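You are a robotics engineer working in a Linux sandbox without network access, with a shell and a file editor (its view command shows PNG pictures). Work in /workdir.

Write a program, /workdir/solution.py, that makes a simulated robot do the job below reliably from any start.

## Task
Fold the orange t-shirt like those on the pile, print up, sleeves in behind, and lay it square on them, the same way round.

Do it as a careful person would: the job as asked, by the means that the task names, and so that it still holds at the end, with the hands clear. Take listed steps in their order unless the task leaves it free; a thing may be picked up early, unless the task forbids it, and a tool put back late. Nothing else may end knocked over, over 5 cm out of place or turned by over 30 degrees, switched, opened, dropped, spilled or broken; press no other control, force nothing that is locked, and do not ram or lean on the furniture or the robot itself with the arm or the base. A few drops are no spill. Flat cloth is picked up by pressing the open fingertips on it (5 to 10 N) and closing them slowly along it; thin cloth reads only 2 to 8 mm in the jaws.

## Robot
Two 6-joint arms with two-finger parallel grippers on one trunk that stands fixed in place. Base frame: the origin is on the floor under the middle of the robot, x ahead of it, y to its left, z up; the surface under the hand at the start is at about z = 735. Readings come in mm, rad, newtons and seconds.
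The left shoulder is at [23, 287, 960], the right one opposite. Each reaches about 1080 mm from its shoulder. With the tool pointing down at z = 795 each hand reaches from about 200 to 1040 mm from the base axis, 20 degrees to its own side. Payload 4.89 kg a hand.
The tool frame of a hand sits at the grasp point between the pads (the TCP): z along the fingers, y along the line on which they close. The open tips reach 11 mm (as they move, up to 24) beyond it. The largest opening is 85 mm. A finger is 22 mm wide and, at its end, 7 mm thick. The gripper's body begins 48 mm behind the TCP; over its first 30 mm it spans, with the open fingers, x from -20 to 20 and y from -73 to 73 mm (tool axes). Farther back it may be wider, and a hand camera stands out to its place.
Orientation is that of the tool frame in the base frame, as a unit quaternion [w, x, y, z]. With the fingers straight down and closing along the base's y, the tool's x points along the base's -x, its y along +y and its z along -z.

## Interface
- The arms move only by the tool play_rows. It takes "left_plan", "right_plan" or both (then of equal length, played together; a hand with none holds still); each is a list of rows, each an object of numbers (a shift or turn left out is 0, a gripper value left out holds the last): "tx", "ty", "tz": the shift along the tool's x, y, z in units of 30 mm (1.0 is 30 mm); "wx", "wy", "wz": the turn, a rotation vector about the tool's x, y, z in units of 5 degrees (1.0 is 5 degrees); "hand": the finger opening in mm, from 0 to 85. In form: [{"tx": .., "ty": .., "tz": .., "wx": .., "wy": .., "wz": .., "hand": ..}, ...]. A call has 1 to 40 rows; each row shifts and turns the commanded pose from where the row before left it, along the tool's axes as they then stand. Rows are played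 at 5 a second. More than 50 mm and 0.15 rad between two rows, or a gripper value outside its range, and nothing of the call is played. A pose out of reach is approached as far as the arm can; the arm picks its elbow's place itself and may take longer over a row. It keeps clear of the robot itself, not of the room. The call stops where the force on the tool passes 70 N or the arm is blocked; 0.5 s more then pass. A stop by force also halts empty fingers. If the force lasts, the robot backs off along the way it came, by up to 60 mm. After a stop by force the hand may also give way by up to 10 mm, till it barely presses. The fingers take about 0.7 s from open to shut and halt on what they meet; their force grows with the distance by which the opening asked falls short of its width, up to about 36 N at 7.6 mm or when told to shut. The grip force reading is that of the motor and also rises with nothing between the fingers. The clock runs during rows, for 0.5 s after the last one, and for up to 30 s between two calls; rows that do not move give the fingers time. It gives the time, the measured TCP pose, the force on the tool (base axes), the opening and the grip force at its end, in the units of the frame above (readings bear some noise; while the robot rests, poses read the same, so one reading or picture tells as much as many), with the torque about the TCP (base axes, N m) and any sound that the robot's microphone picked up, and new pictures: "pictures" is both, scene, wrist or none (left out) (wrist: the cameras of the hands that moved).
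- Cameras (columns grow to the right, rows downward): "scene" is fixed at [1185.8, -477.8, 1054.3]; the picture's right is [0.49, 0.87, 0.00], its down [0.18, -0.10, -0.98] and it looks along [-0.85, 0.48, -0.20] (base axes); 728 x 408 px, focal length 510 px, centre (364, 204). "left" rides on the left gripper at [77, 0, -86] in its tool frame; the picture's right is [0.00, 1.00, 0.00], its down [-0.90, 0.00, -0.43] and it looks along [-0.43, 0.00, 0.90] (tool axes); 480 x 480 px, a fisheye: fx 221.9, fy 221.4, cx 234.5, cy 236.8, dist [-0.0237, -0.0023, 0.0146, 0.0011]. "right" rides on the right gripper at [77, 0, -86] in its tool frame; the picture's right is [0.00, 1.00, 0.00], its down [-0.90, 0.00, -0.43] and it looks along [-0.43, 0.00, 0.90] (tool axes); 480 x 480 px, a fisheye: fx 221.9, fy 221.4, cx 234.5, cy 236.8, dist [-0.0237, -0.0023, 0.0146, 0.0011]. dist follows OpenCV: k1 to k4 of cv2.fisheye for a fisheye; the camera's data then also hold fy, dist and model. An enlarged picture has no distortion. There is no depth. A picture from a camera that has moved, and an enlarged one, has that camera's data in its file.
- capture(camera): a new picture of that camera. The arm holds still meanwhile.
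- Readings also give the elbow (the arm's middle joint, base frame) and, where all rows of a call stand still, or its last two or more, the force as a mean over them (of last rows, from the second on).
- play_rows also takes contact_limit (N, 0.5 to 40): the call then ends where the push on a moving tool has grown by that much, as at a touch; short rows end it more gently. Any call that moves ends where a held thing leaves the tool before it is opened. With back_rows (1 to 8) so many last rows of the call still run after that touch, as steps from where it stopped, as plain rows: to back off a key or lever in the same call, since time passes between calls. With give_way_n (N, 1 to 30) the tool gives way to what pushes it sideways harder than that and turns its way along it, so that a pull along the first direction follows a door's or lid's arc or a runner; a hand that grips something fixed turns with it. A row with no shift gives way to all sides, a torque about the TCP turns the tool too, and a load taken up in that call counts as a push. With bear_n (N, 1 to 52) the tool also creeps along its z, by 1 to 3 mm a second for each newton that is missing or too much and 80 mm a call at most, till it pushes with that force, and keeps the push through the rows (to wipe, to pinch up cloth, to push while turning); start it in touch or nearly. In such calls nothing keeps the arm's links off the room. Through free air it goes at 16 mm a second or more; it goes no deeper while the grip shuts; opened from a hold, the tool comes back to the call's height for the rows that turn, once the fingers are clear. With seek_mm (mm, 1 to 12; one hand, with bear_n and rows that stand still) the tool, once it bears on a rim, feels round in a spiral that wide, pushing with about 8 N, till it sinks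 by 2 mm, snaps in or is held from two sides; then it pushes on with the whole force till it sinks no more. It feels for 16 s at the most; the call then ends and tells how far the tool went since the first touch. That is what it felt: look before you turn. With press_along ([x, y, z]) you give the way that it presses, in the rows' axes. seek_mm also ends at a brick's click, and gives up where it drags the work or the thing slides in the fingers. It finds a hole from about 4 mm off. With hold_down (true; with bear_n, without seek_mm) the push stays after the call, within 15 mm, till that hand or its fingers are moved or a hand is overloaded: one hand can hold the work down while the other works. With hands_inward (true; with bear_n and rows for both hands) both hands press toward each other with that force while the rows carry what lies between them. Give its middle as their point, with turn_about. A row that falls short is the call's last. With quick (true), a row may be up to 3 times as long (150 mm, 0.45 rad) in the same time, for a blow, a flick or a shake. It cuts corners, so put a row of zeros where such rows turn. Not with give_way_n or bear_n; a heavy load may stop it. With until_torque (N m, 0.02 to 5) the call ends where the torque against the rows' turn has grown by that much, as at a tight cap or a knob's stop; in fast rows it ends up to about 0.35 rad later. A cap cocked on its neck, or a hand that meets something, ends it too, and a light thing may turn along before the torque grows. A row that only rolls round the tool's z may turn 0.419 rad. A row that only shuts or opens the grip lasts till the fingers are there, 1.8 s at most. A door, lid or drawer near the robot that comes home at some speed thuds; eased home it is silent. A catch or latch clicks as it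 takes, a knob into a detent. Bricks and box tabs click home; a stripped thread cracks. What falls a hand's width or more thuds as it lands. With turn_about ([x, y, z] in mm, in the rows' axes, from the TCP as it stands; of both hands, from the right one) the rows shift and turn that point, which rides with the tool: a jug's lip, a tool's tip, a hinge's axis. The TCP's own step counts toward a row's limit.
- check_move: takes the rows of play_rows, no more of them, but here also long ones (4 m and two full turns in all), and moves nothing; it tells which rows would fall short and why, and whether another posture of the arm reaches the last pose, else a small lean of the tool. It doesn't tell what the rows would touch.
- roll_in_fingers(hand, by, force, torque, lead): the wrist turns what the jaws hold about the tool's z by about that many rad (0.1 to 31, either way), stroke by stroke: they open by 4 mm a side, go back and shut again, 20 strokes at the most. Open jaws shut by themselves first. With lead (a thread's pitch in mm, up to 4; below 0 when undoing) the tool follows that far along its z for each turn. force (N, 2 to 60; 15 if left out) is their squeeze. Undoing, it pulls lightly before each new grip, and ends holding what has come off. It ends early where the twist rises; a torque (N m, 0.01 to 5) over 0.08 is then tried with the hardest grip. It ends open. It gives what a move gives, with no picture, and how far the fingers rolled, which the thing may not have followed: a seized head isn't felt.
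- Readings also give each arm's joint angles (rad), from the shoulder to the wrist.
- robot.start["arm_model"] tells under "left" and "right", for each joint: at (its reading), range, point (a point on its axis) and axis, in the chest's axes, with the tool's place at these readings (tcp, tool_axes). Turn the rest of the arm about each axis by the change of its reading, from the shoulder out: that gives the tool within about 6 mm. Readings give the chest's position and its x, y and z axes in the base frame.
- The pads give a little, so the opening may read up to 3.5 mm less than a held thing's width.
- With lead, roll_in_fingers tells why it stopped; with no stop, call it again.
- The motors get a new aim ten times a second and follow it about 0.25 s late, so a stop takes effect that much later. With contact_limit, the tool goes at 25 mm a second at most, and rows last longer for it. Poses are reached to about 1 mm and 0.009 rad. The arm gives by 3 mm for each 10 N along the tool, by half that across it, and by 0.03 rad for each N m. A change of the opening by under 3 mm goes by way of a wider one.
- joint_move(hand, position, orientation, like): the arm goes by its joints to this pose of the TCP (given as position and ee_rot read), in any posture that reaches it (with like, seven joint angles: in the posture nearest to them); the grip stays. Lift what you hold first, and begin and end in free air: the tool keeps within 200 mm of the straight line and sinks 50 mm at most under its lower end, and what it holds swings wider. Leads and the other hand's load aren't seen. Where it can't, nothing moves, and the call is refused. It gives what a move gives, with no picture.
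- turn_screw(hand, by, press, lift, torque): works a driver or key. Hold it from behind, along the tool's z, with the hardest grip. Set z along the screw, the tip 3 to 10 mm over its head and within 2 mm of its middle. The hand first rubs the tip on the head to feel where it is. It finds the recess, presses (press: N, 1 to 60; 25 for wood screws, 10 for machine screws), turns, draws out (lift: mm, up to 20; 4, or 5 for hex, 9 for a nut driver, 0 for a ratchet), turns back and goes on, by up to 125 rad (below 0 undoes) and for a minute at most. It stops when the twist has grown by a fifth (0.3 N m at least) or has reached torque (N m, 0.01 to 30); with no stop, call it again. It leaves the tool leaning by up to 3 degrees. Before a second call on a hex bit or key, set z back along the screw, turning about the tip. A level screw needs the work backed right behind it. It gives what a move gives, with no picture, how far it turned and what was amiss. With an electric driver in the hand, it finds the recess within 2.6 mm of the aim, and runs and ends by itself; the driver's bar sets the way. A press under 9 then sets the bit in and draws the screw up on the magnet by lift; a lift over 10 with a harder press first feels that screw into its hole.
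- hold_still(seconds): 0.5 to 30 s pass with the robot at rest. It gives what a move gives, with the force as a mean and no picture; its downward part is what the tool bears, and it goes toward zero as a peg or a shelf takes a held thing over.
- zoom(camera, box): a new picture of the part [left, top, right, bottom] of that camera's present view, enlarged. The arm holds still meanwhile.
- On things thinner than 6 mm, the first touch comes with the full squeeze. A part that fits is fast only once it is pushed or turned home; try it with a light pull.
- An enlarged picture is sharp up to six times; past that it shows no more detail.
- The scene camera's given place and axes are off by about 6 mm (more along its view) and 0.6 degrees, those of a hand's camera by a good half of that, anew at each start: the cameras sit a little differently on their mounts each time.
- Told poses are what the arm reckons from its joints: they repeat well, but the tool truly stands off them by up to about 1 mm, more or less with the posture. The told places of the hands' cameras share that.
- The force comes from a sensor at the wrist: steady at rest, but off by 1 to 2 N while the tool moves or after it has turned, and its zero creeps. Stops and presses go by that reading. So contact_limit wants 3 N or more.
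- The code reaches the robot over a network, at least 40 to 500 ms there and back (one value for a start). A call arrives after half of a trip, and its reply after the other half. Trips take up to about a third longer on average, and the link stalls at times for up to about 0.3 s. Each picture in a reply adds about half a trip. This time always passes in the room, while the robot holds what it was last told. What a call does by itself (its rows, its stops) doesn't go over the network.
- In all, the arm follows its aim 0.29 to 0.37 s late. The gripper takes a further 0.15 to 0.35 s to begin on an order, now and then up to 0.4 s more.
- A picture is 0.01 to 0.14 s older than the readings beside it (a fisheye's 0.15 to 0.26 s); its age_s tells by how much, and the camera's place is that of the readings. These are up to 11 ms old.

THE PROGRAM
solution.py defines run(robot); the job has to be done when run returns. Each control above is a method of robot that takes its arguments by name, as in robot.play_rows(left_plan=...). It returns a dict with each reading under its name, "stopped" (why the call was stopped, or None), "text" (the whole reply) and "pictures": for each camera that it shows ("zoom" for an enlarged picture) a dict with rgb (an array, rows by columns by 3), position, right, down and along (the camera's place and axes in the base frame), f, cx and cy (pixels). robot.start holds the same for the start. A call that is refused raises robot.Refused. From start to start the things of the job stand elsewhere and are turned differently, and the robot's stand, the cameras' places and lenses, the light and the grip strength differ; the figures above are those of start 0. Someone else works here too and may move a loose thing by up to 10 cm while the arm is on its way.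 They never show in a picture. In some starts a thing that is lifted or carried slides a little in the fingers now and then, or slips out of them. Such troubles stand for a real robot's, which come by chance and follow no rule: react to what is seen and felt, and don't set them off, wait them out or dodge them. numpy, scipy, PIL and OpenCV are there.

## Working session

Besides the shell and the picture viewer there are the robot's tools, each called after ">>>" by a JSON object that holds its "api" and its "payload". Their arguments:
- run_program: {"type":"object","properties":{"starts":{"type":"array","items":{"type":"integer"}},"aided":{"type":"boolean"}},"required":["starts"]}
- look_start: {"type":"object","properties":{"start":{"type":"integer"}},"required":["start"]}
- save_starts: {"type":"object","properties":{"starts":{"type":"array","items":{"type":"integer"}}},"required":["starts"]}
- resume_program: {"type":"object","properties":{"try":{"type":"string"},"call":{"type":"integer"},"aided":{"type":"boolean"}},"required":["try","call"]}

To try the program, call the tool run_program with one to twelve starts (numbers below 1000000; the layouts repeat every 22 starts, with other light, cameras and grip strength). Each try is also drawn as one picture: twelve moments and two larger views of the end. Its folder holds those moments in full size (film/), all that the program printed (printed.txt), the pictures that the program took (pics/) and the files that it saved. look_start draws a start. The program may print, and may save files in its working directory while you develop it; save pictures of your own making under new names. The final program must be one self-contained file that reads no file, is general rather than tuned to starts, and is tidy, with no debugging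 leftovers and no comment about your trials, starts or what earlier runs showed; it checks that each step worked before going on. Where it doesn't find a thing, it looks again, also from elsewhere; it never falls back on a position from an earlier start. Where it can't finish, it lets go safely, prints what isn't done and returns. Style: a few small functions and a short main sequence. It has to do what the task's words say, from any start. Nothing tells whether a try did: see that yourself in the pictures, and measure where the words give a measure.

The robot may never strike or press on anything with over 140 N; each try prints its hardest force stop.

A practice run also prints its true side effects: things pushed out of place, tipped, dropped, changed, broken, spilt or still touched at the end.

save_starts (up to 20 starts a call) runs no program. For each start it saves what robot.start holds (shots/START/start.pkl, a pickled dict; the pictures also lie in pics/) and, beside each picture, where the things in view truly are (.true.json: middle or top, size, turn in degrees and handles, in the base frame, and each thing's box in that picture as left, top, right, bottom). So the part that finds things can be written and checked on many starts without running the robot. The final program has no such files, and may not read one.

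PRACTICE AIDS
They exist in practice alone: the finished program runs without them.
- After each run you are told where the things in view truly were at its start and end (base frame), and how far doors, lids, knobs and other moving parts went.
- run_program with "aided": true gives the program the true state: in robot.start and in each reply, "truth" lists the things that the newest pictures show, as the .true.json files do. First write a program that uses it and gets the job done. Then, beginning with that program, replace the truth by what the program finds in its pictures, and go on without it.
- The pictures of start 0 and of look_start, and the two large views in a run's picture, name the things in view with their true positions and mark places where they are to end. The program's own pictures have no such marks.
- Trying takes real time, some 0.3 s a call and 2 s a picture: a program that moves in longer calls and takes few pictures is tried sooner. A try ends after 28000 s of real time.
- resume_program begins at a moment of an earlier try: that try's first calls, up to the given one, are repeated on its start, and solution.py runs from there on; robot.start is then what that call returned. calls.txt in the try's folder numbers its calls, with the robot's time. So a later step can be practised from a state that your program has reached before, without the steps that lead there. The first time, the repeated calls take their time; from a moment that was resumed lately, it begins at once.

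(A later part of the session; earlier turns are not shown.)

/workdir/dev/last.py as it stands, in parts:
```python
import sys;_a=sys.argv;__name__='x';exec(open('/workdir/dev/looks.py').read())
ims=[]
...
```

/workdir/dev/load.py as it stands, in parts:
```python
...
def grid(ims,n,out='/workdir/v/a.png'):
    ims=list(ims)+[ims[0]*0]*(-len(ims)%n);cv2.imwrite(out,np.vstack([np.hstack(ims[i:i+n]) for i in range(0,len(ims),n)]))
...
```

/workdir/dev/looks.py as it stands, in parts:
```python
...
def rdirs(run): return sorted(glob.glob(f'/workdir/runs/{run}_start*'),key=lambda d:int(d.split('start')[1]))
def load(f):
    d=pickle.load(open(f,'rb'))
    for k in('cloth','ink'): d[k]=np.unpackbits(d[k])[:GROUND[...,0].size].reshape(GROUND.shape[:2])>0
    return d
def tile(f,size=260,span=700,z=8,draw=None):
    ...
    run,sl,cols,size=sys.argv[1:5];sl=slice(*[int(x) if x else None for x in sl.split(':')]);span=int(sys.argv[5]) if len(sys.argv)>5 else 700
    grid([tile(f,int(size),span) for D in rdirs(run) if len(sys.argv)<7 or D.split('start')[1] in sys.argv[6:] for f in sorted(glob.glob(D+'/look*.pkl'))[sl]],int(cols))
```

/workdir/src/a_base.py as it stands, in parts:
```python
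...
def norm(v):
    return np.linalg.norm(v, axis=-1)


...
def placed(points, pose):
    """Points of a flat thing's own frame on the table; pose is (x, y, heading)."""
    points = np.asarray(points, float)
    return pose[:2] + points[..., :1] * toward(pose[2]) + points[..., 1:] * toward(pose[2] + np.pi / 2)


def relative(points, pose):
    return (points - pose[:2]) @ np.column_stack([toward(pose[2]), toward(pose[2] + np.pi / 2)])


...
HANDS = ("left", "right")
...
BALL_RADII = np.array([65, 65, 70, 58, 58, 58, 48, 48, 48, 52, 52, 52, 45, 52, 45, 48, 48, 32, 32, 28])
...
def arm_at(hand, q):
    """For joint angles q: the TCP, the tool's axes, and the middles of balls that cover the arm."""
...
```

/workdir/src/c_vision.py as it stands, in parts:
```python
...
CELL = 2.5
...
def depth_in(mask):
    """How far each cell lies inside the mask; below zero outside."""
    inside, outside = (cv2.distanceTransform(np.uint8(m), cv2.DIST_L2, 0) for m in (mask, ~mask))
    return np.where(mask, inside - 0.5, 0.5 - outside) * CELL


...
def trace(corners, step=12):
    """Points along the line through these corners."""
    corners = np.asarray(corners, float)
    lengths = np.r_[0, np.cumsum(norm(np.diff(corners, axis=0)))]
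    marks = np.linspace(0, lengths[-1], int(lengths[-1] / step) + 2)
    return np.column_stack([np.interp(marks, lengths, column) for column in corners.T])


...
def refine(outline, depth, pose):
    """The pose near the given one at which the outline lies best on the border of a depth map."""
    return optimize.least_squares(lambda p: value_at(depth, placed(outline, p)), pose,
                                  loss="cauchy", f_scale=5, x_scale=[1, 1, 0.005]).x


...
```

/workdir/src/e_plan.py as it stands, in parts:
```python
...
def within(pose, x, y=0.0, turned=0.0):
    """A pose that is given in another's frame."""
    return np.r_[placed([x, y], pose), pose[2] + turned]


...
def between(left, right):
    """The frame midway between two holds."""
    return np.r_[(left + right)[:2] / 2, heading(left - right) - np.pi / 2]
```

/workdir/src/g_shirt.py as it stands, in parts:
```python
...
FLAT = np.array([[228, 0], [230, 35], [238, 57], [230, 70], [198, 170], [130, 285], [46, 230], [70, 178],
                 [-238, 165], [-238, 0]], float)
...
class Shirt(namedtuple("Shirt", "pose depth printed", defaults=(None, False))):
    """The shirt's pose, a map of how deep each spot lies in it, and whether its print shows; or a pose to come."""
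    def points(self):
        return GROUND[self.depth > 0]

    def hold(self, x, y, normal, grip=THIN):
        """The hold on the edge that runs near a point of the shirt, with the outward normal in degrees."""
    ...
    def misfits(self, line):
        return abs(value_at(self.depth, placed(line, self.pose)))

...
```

```bash
cd /workdir; python3 dev/looks.py 039 3: 8 245 720 0 1 2 4 6; cp v/a.png v/b.png; python3 dev/looks.py 039 3: 8 245 720 7 8 10 12 ; for s in 1 4; do cut -c1-200 runs/039_start$s/log.txt; done
```

```text
pile [652, -342, 12]
CREASE [112.  95.]
look0052 real=188 area=32 ink=0 (0.18, 823.0)
  draw_out t=53 cpu=44 cost=0.5 to [850, -150, -60] r[595, 49] tilt [0, 27]
   pinched [4.0]
look0082 real=317 area=57 ink=0 (0.32, 786.0)
  draw_out t=82 cpu=46 cost=0.5 to [850, -150, -60] r[642, 231] tilt [0, 27]
   drift [ 8 -4]
   pinched [3.2]
look0116 real=412 area=69 ink=31 (0.38, 778.0)
  draw_out t=117 cpu=50 cost=1.3 to [510, 90, -180] r[840, -140] tilt [0, 8] l[597, 277] tilt [0, 27]
   drift [10 -6]
   pinched [2.9, 3.5]
look0151 real=561 area=110 ink=829 (0.6, 765.0)
look0154 real=564 area=110 ink=777 (0.6, 765.0)
   fit [538, 117, -36] -> [539, 116, -32] mean/p90/body/max [58, 196, 260, 260]
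  spread t=155 cpu=69 cost=4.5 to [730, -10, 0] r[768, 177] tilt [15, 17] l[558, -135] tilt [40, 17]
  ! play None ['right hand out of reach, approached as far as the arm can: row 30 (row 30: the arm would meet the other arm; short by 7.0 mm and 0.017 rad)'] [([542, -136, 808], [0.85, 0.812, 0.0, 1.6
  SETBACK in pinch : an arm was stopped on its way
CREASE [112.  95.]
look0189 real=601 area=109 ink=704 (0.6, 765.0)
  draw_out t=190 cpu=71 cost=1.0 to [850, -150, -60] r[525, 351] tilt [28, 27]
   drift [6 8]
   pinched [2.4]
look0221 real=675 area=60 ink=7 (0.34, 780.0)
  draw_out t=222 cpu=76 cost=1.4 to [510, 90, -180] r[827, -144] tilt [0, 8] l[542, 272] tilt [0, 7]
   drift [ 8 -4]
   drift [ 8 -4]
   pinched [2.4, 2.9]
look0256 real=768 area=110 ink=0 (0.6, 768.0)
look0259 real=770 area=110 ink=0 (0.6, 768.0)
   fit [538, 90, 36] -> [535, 72, 31] mean/p90/body/max [58, 187, 248, 248]
  spread t=259 cpu=80 cost=1.9 to [730, -10, 0] l[557, 319] tilt [0, 17] r[755, 36] tilt [0, 27]
   pinched [3.5, 4.0]
look0297 real=877 area=163 ink=0 (0.88, 763.0)
   fit [730, -10, 0] -> [724, -19, -3] mean/p90/body/max [12, 32, 38, 46]
  spread t=298 cpu=83 cost=2.1 to [730, -10, 0] l[881, 156] tilt [15, 17] r[879, -192] tilt [0, 27]
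   pinched [3.5, 3.5]
look0333 real=982 area=162 ink=0 (0.87, 765.0)
   fit [730, -10, 0] -> [725, -8, 0] mean/p90/body/max [13, 34, 44, 50]
  spread t=333 cpu=86 cost=1.9 to [730, -10, 0] l[875, 169] tilt [15, 17] r[887, -183] tilt [0, 27]
   pinched [3.5, 3.2]
look0369 real=1089 area=160 ink=0 (0.86, 765.0)
   fit [730, -10, 0] -> [725, -4, 0] mean/p90/body/max [13, 35, 47, 50]
  spread t=369 cpu=89 cost=2.0 to [730, -10, 0] l[877, 171] tilt [15, 17] r[883, -180] tilt [0, 27]
   drift [-10   4]
   pinched [3.5, 4.8]
look0405 real=1185 area=158 ink=0 (0.85, 765.0)
   fit [730, -10, 0] -> [723, -17, 0] mean/p90/body/max [15, 41, 55, 55]
  spread t=405 cpu=92 cost=1.9 to [730, -10, 0] l[871, 167] tilt [15, 17] r[889, -192] tilt [0, 27]
   pinched [3.5, 3.5]
  SETBACK in lay_flat : the shirt won't lie flat
end real=1255
pile [482, -272, 10]
CREASE [112.  75.]
look0055 real=195 area=30 ink=0 (0.18, 823.0)
  draw_out t=56 cpu=48 cost=0.4 to [710, 150, 102] r[430, 99] tilt [0, 27]
   pinched [3.5]
look0089 real=347 area=62 ink=0 (0.35, 777.0)
  draw_out t=89 cpu=50 cost=0.4 to [710, 150, 102] r[778, -251] tilt [0, 27]
   pinched [2.9]
look0118 real=444 area=59 ink=56 (0.34, 780.0)
  draw_out t=118 cpu=55 cost=1.0 to [370, 130, 168] r[849, -279] tilt [0, 17] l[706, 136] tilt [0, 8]
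   pinched [3.2, 3.2]
look0153 real=539 area=71 ink=2 (0.41, 790.0)
look0156 real=542 area=71 ink=0 (0.41, 790.0)
   fit [316, 115, 8] -> [274, 118, 8] mean/p90/body/max [87, 222, 233, 233]
  spread t=157 cpu=66 cost=2.4 to [650, 10, -18] l[425, 278] tilt [0, 17] r[446, -38] tilt [0, 23]
   drift [4 6]
   pinched [3.5, 3.2]
look0201 real=674 area=111 ink=780 (0.62, 774.0)
   fit [650, 10, -18] -> [609, 43, -35] mean/p90/body/max [57, 139, 173, 173]
  spread t=202 cpu=71 cost=2.1 to [550, 70, 156] l[849, 120] tilt [15, 17] r[730, -196] tilt [0, 23]
   pinched [3.2, 4.1]
look0236 real=781 area=107 ink=0 (0.59, 780.0)
   fit [550, 70, 156] -> [453, 113, 145] mean/p90/body/max [61, 161, 182, 182]
  spread t=237 cpu=76 cost=2.2 to [550, 70, 156] r[339, -20] tilt [0, 27] l[483, 298] tilt [0, 23]
   pinched [5.2, 3.2]
look0272 real=900 area=109 ink=0 (0.6, 771.0)
   fit [550, 70, 156] -> [611, 60, 152] mean/p90/body/max [70, 168, 183, 183]
  spread t=272 cpu=82 cost=2.2 to [550, 70, 156] r[337, -25] tilt [0, 27] l[490, 282] tilt [0, 8]
   pinched [3.5, 4.3]
look0309 real=1019 area=118 ink=1 (0.66, 768.0)
   fit [550, 70, 156] -> [478, 105, 147] mean/p90/body/max [53, 144, 168, 168]
  spread t=309 cpu=87 cost=2.2 to [550, 70, 156] r[359, -22] tilt [0, 27] l[489, 283] tilt [0, 27]
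   pinched [5.5, 4.3]
  SETBACK in lay_flat : the shirt won't lie flat
CREASE [112.  75.]
look0346 real=1126 area=116 ink=0 (0.64, 772.0)
  draw_out t=346 cpu=89 cost=0.8 to [710, 150, 102] r[512, 321] tilt [15, 27]
   drift [8 6]
   pinched [4.3]
look0383 real=1220 area=79 ink=0 (0.45, 781.0)
  draw_out t=384 cpu=96 cost=1.0 to [370, 130, 168] r[695, -300] tilt [0, 17] l[703, 146] tilt [0, 7]
   drift [-6 -4]
   pinched [3.2, 4.3]
look0422 real=1296 area=111 ink=0 (0.63, 768.0)
look0425 real=1298 area=112 ink=0 (0.63, 768.0)
   fit [440, 121, -60] -> [402, 132, -64] mean/p90/body/max [51, 161, 226, 226]
  SETBACK in lay_flat : the sleeves are not to be made out
end real=1298
```

View /workdir/v/b.png

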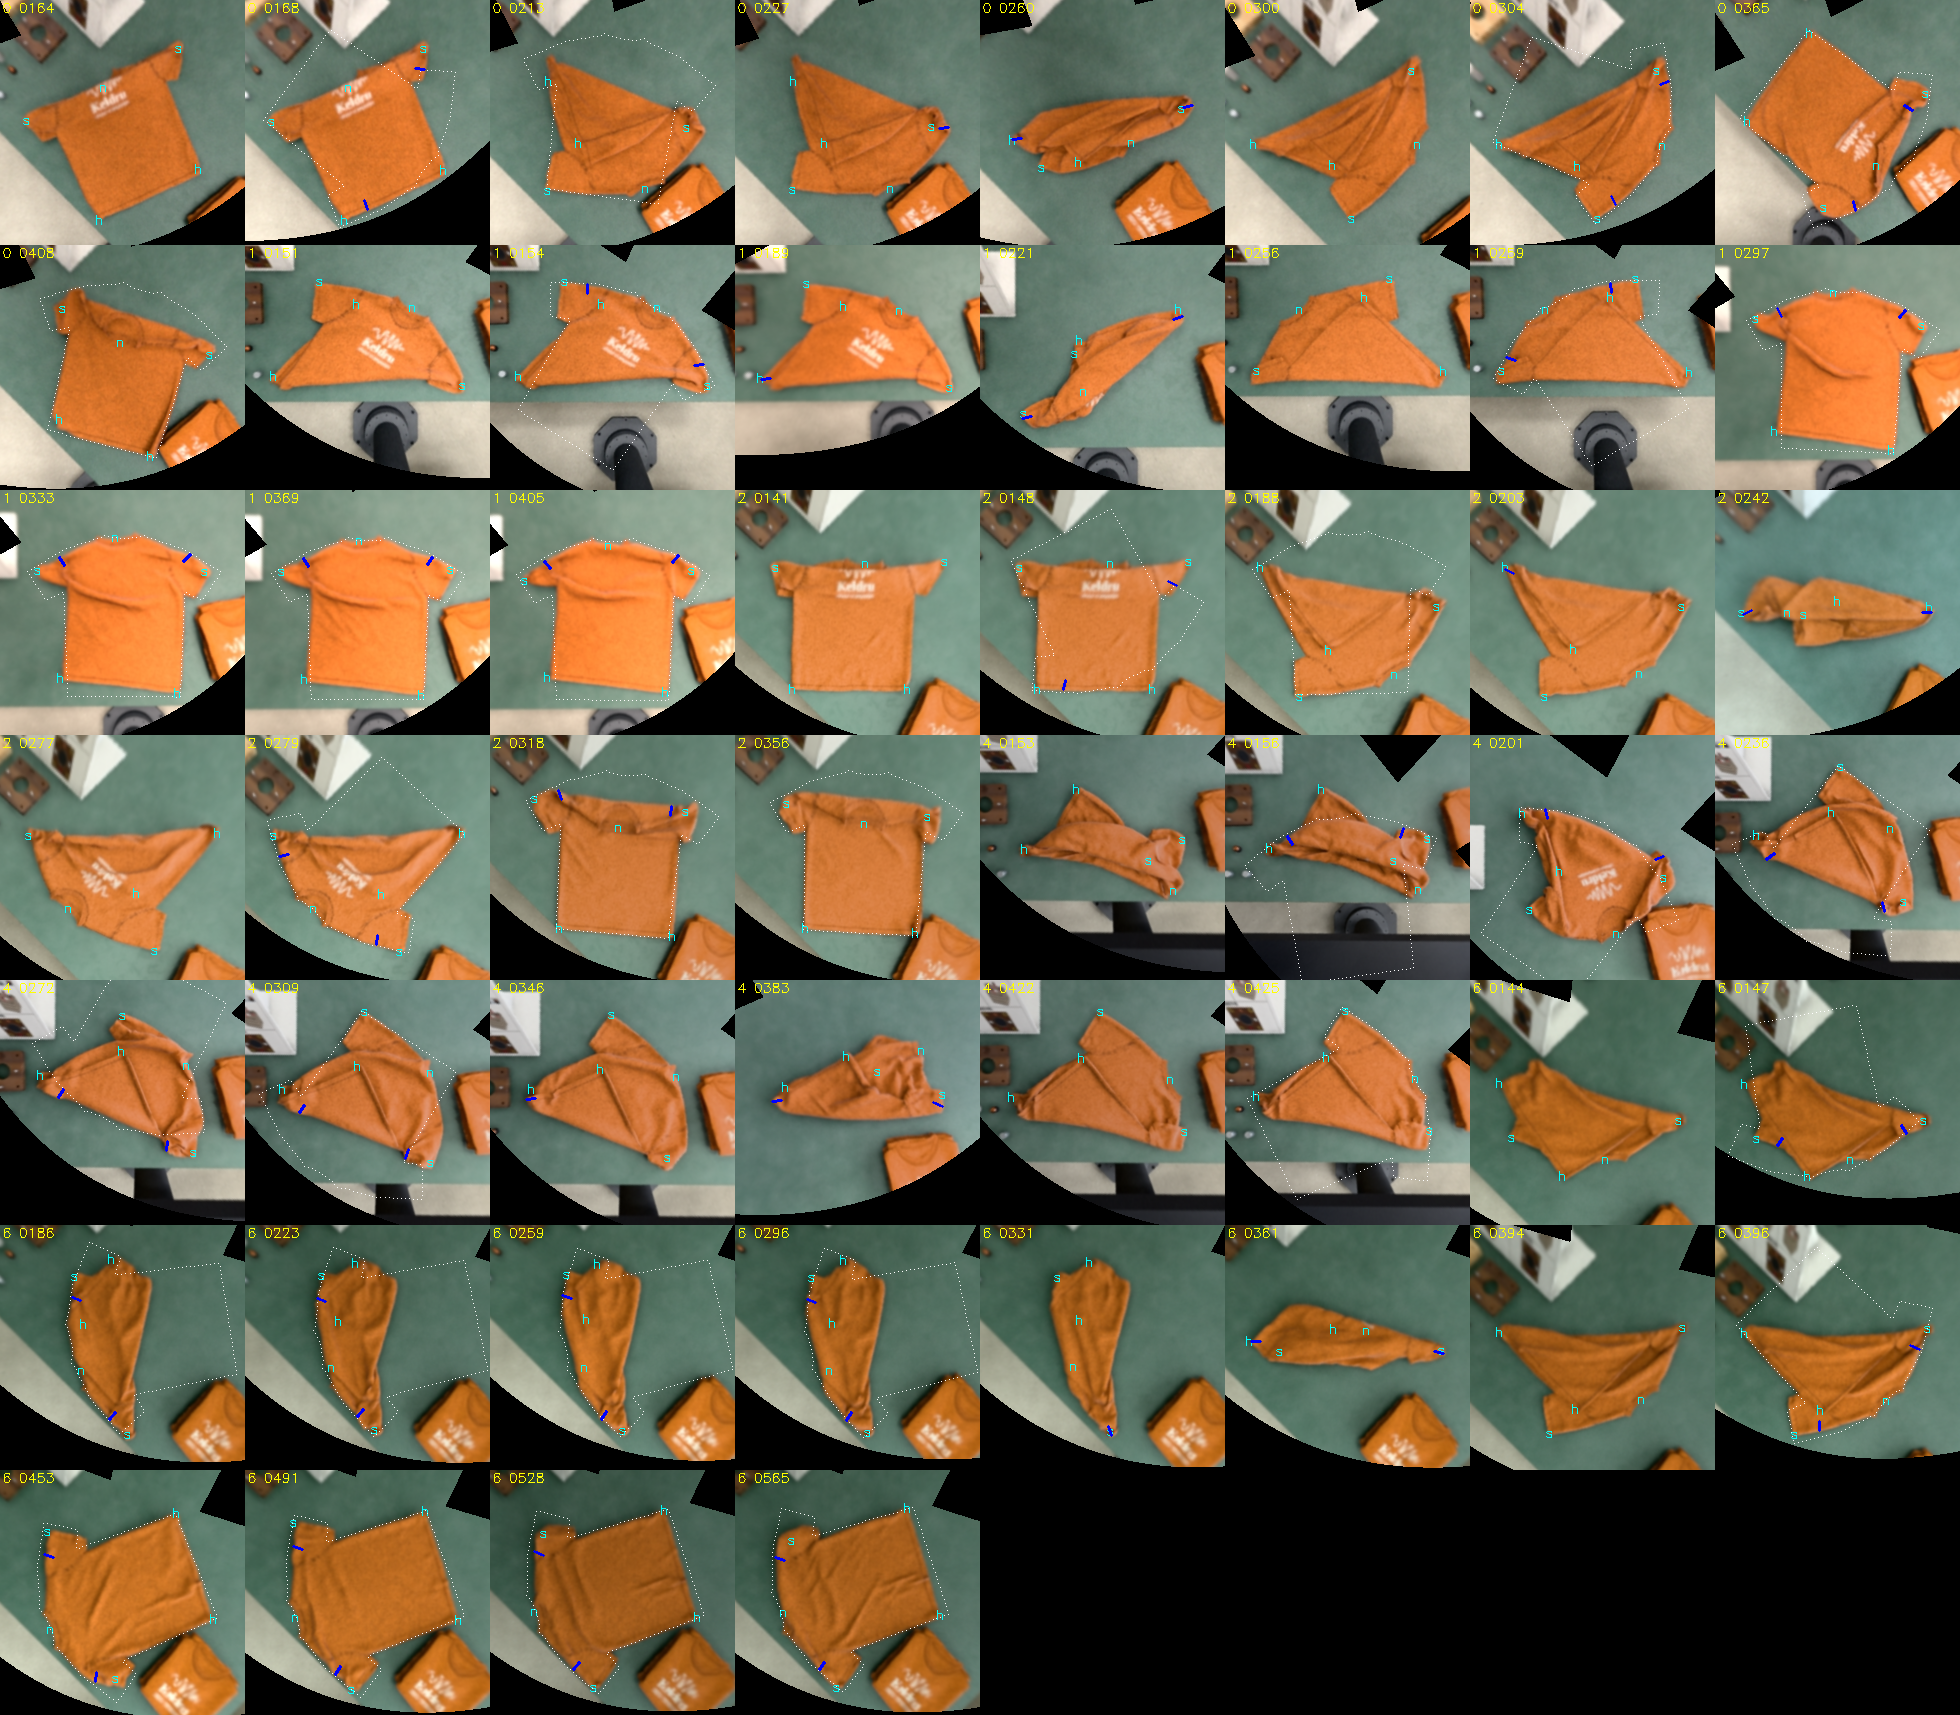

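View /workdir/v/a.png

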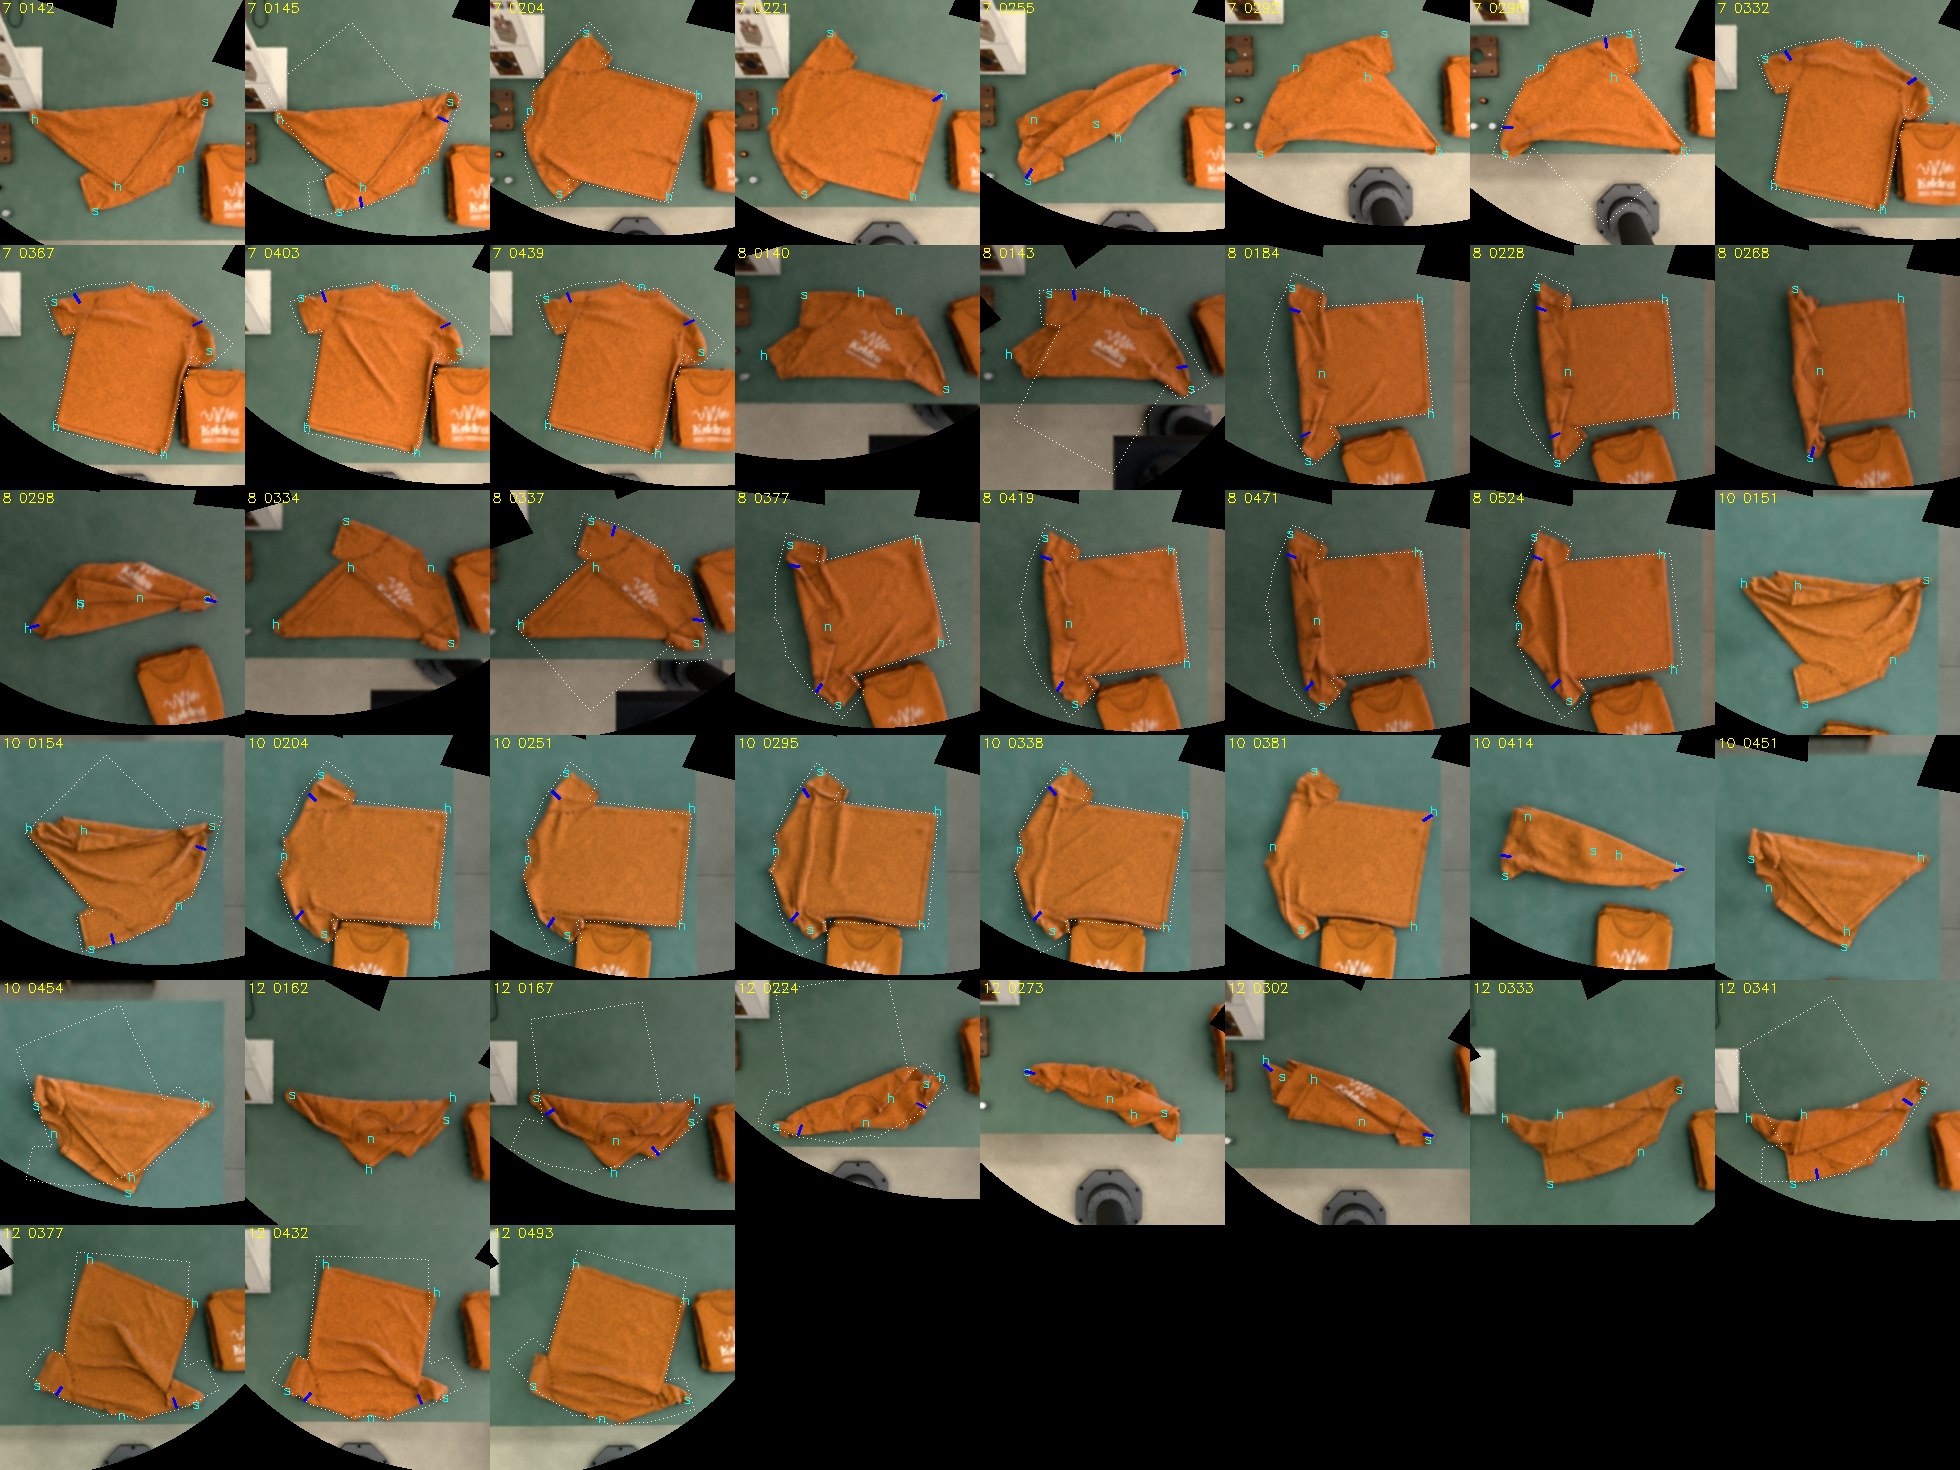

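```bash
cd /workdir; grep -H -e '!' -e '   off' -e Traceback runs/039_*/log.txt | cut -c10-260 | sed 's/out of reach, approached as far as the arm can//'; grep -H SETBACK runs/039_*/log.txt | cut -c15-120 | grep -v "lie flat"
```

```text
start1/log.txt:  ! play None ['right hand : row 30 (row 30: the arm would meet the other arm; short by 7.0 mm and 0.017 rad)'] [([542, -136, 808], [0.85, 0.812, 0.0, 1.634, 2.878, 2.135, 0.848], 85.1), ([7
start10/log.txt:   off right 293.8 [-6, 2, 3]
start12/log.txt:  ! play None ['left hand : row 15 (row 15: the arm would meet the other arm; short by 7.0 mm and 0.035 rad)'] [([512, -148, 1216], [0.661, 0.415, 0.0, 0.953, 1.59, 1.419, 2.539], 6.4), ([6
start12/log.txt:  ! play None ['left hand : row 1 (row 1: the arm would meet the other arm; short by 38.0 mm and 0.0 rad)'] [([512, -146, 1207], [0.66, 0.412, 0.0, 0.979, 1.604, 1.421, 2.539], 5.9), ([687,
start7/log.txt:   off right 202.8 [5, -4, -5]
start8/log.txt:  ! play None ['right hand : row 3 (row 3: joint 3 at its end (1 is at the shoulder); short by 7.0 mm and 0.0 rad)'] [([948, 452, 781], [-0.188, 1.208, 0.0, 0.586, 1.791, 1.571, -0.374], 36.
start8/log.txt:  ! play None ['left hand : row 4 (row 4: the arm would meet the other arm; short by 13.0 mm and 0.07 rad)', 'right hand out of reach, approached as far as the arm can: row 4 (row 4: the arm
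start8/log.txt:  ! play None ['left hand : row 1 (row 1: the arm would meet the other arm; short by 5.0 mm and 0.0 rad)'] [([940, 453, 811], [-0.19, 1.152, 0.0, 0.625, 1.773, 1.574, -0.552], 35.7), ([574, 
start8/log.txt:  ! play None ['left hand : row 2 (row 2: the arm would meet the other arm; short by 9.0 mm and 0.0 rad)'] [([950, 480, 803], [-0.218, 1.199, 0.0, 0.55, 1.749, 1.569, -0.585], 36.9), ([569, 
start8/log.txt:  ! play None ['left hand : row 4 (row 4: the arm would meet the other arm; short by 6.0 mm and 0.0 rad)'] [([955, 468, 786], [-0.202, 1.236, 0.0, 0.52, 1.756, 1.576, -0.503], 36.3), ([576, 
0/log.txt:  SETBACK in perform : the hands can't get there
0/log.txt:  SETBACK in perform : the hands can't get there
1/log.txt:  SETBACK in pinch : an arm was stopped on its way
10/log.txt:  SETBACK in perform : the hands can't get there
12/log.txt:  SETBACK in perform : the shirt slipped or the hands were stopped
12/log.txt:  SETBACK in lay_flat : the sleeves are not to be made out
15/log.txt:  SETBACK in perform : the hands can't get there
18/log.txt:  SETBACK in perform : the hands can't get there
18/log.txt:  SETBACK in perform : the hands can't get there
2/log.txt:  SETBACK in perform : the hands can't get there
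2/log.txt:  SETBACK in lay_flat : the sleeves are not to be made out
21/log.txt:  SETBACK in lay_flat : the sleeves are not to be made out
4/log.txt:  SETBACK in lay_flat : the sleeves are not to be made out
7/log.txt:  SETBACK in perform : the hands can't get there
8/log.txt:  SETBACK in perform : the shirt slipped or the hands were stopped
```

```bash
cd /workdir; cat > /tmp/g1.py <<'E'
__name__='x';exec(open('/workdir/dev/looks.py').read())
import re
for D in rdirs(sys.argv[1]):
    for l in open(D+'/log.txt'):
        if '! play' in l:
            st=eval(l[l.rindex("'] [")+3:] if "'] [" in l else l[l.rindex("[] [")+3:])
            if len(st)<2: print(l);continue
            best=None
            for hs in permutations(HANDS):
                A=[arm_at(h,np.delete(x[1],2)) for h,x in zip(hs,st)]
                if all(norm(a[0]-x[0])<15 for a,x in zip(A,st)):
                    g=norm(A[0][2][:,None]-A[1][2])-BALL_RADII-BALL_RADII[:,None]
                    print(D[-8:],re.findall(r': ([a-z0-9 ]*)[;(]',l)[-1],hs,round(g.min()),np.unravel_index(g.argmin(),g.shape),[x[1][3] for x in st])
E
python3 /tmp/g1.py 039 | sed 's/np.int64//g'; cat > /tmp/g2.py <<'E'
__name__='x';exec(open('/workdir/dev/looks.py').read())
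ims=[]
for D in rdirs('039'):
    F=sorted(glob.glob(D+'/look*.pkl'));ds=[load(f) for f in F]
    print(D[-7:],[(round(d['cloth'].sum()*CELL**2/1e3),round(depth_in(d['cloth']).max())) for d in ds[3:]])
    for f,d,e in zip(F,ds,ds[1:]):
        if 'ways' not in d and 'line' not in d:
            sh=Shirt(d['pose'],depth_in(d['cloth']));points=sh.points()
            x, y = relative(points, sh.pose).T
            low = points[x < 0.75 * x.min() + 0.25 * x.max()];opts=[]
            for side in (1,-1):
                held = points[(x + side * y).argmax()];free=low[norm(low - held).argmax()]
                pose=within(np.r_[free,between(*[free,held][::side])[2]],-130,-282*side)
                line=trace(np.concatenate([FLAT[7::-1],FLAT[:5]*[1,-1]])*[1,side])
                fit=sh._replace(pose=refine(line,sh.depth,pose))
                opts.append((norm(free-held),fit,line,np.minimum(fit.misfits(line),30).mean()))
            opts.sort(key=lambda o:-o[0]);_,fit,line,m=opts[0]
            def draw(im,px,d):
                for p in placed(line,fit.pose): cv2.circle(im,px(p),0,(255,255,255))
                for y in (1,-1):
                    try: h=fit.hold(198,170*y,25*y);cv2.line(im,px(h),px(within(h,27)),(255,0,0),2)
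                    except Setback: pass
                cv2.putText(im,' '.join(f'{o[0]:.0f}/{o[3]:.0f}' for o in opts),(2,270),0,.5,(255,255,255))
            ims.append(tile(f,280,660,8,draw))
grid(ims,7)
E
python3 /tmp/g2.py
```

```text
9_start1 the arm would meet the other arm ('left', 'right') 12 ((12), (0)) [1.634, 0.569]
9_start8 joint 3 at its end  ('left', 'right') 47 ((4), (12)) [0.586, 0.021]
9_start8 the arm would meet the other arm ('right', 'left') 22 ((12), (5)) [0.909, 1.225]
9_start8 the arm would meet the other arm ('left', 'right') 11 ((1), (12)) [0.625, 0.749]
9_start8 the arm would meet the other arm ('left', 'right') 10 ((1), (12)) [0.55, 0.656]
9_start8 the arm would meet the other arm ('left', 'right') 11 ((1), (12)) [0.52, 0.745]
_start12 the arm would meet the other arm ('left', 'right') 15 ((17), (7)) [0.953, 1.436]
_start12 the arm would meet the other arm ('left', 'right') 24 ((17), (7)) [0.979, 1.496]
_start0 [(143, 175), (145, 177), (125, 152), (123, 151), (73, 95), (113, 140), (114, 141), (161, 172), (145, 174)]
_start1 [(110, 129), (110, 130), (109, 129), (60, 75), (110, 132), (110, 132), (163, 172), (162, 174), (160, 173), (158, 172)]
_start2 [(143, 174), (144, 176), (125, 149), (123, 148), (71, 92), (119, 142), (120, 142), (150, 174), (150, 174)]
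_start4 [(71, 92), (71, 92), (111, 139), (107, 136), (109, 139), (118, 148), (116, 147), (79, 112), (111, 139), (112, 139)]
_start6 [(94, 115), (94, 117), (84, 111), (79, 109), (78, 108), (79, 109), (75, 107), (65, 86), (103, 126), (104, 128), (167, 169), (170, 173), (164, 173), (162, 170)]
_start7 [(107, 133), (107, 132), (168, 173), (166, 172), (75, 83), (116, 138), (117, 138), (167, 165), (166, 164), (166, 166), (165, 164)]
_start8 [(104, 124), (105, 126), (150, 174), (149, 175), (127, 169), (74, 96), (123, 145), (125, 146), (151, 172), (153, 171), (153, 173), (163, 175)]
start10 [(127, 150), (128, 151), (166, 166), (167, 167), (160, 162), (161, 160), (158, 163), (75, 89), (99, 133), (100, 134)]
start12 [(61, 86), (61, 86), (56, 83), (48, 63), (63, 79), (79, 100), (76, 99), (147, 169), (147, 170), (150, 176)]
start15 [(101, 121), (100, 121), (147, 173), (148, 172), (150, 174), (150, 174), (147, 171), (74, 93), (103, 134), (104, 134), (144, 171)]
start18 [(101, 125), (102, 124), (152, 171), (150, 169), (90, 113), (125, 149), (126, 149), (147, 175), (143, 174)]
start21 [(123, 145), (124, 146), (146, 171), (144, 165), (142, 164), (69, 99), (125, 159), (126, 159), (123, 152), (123, 151), (123, 152), (125, 152)]
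```

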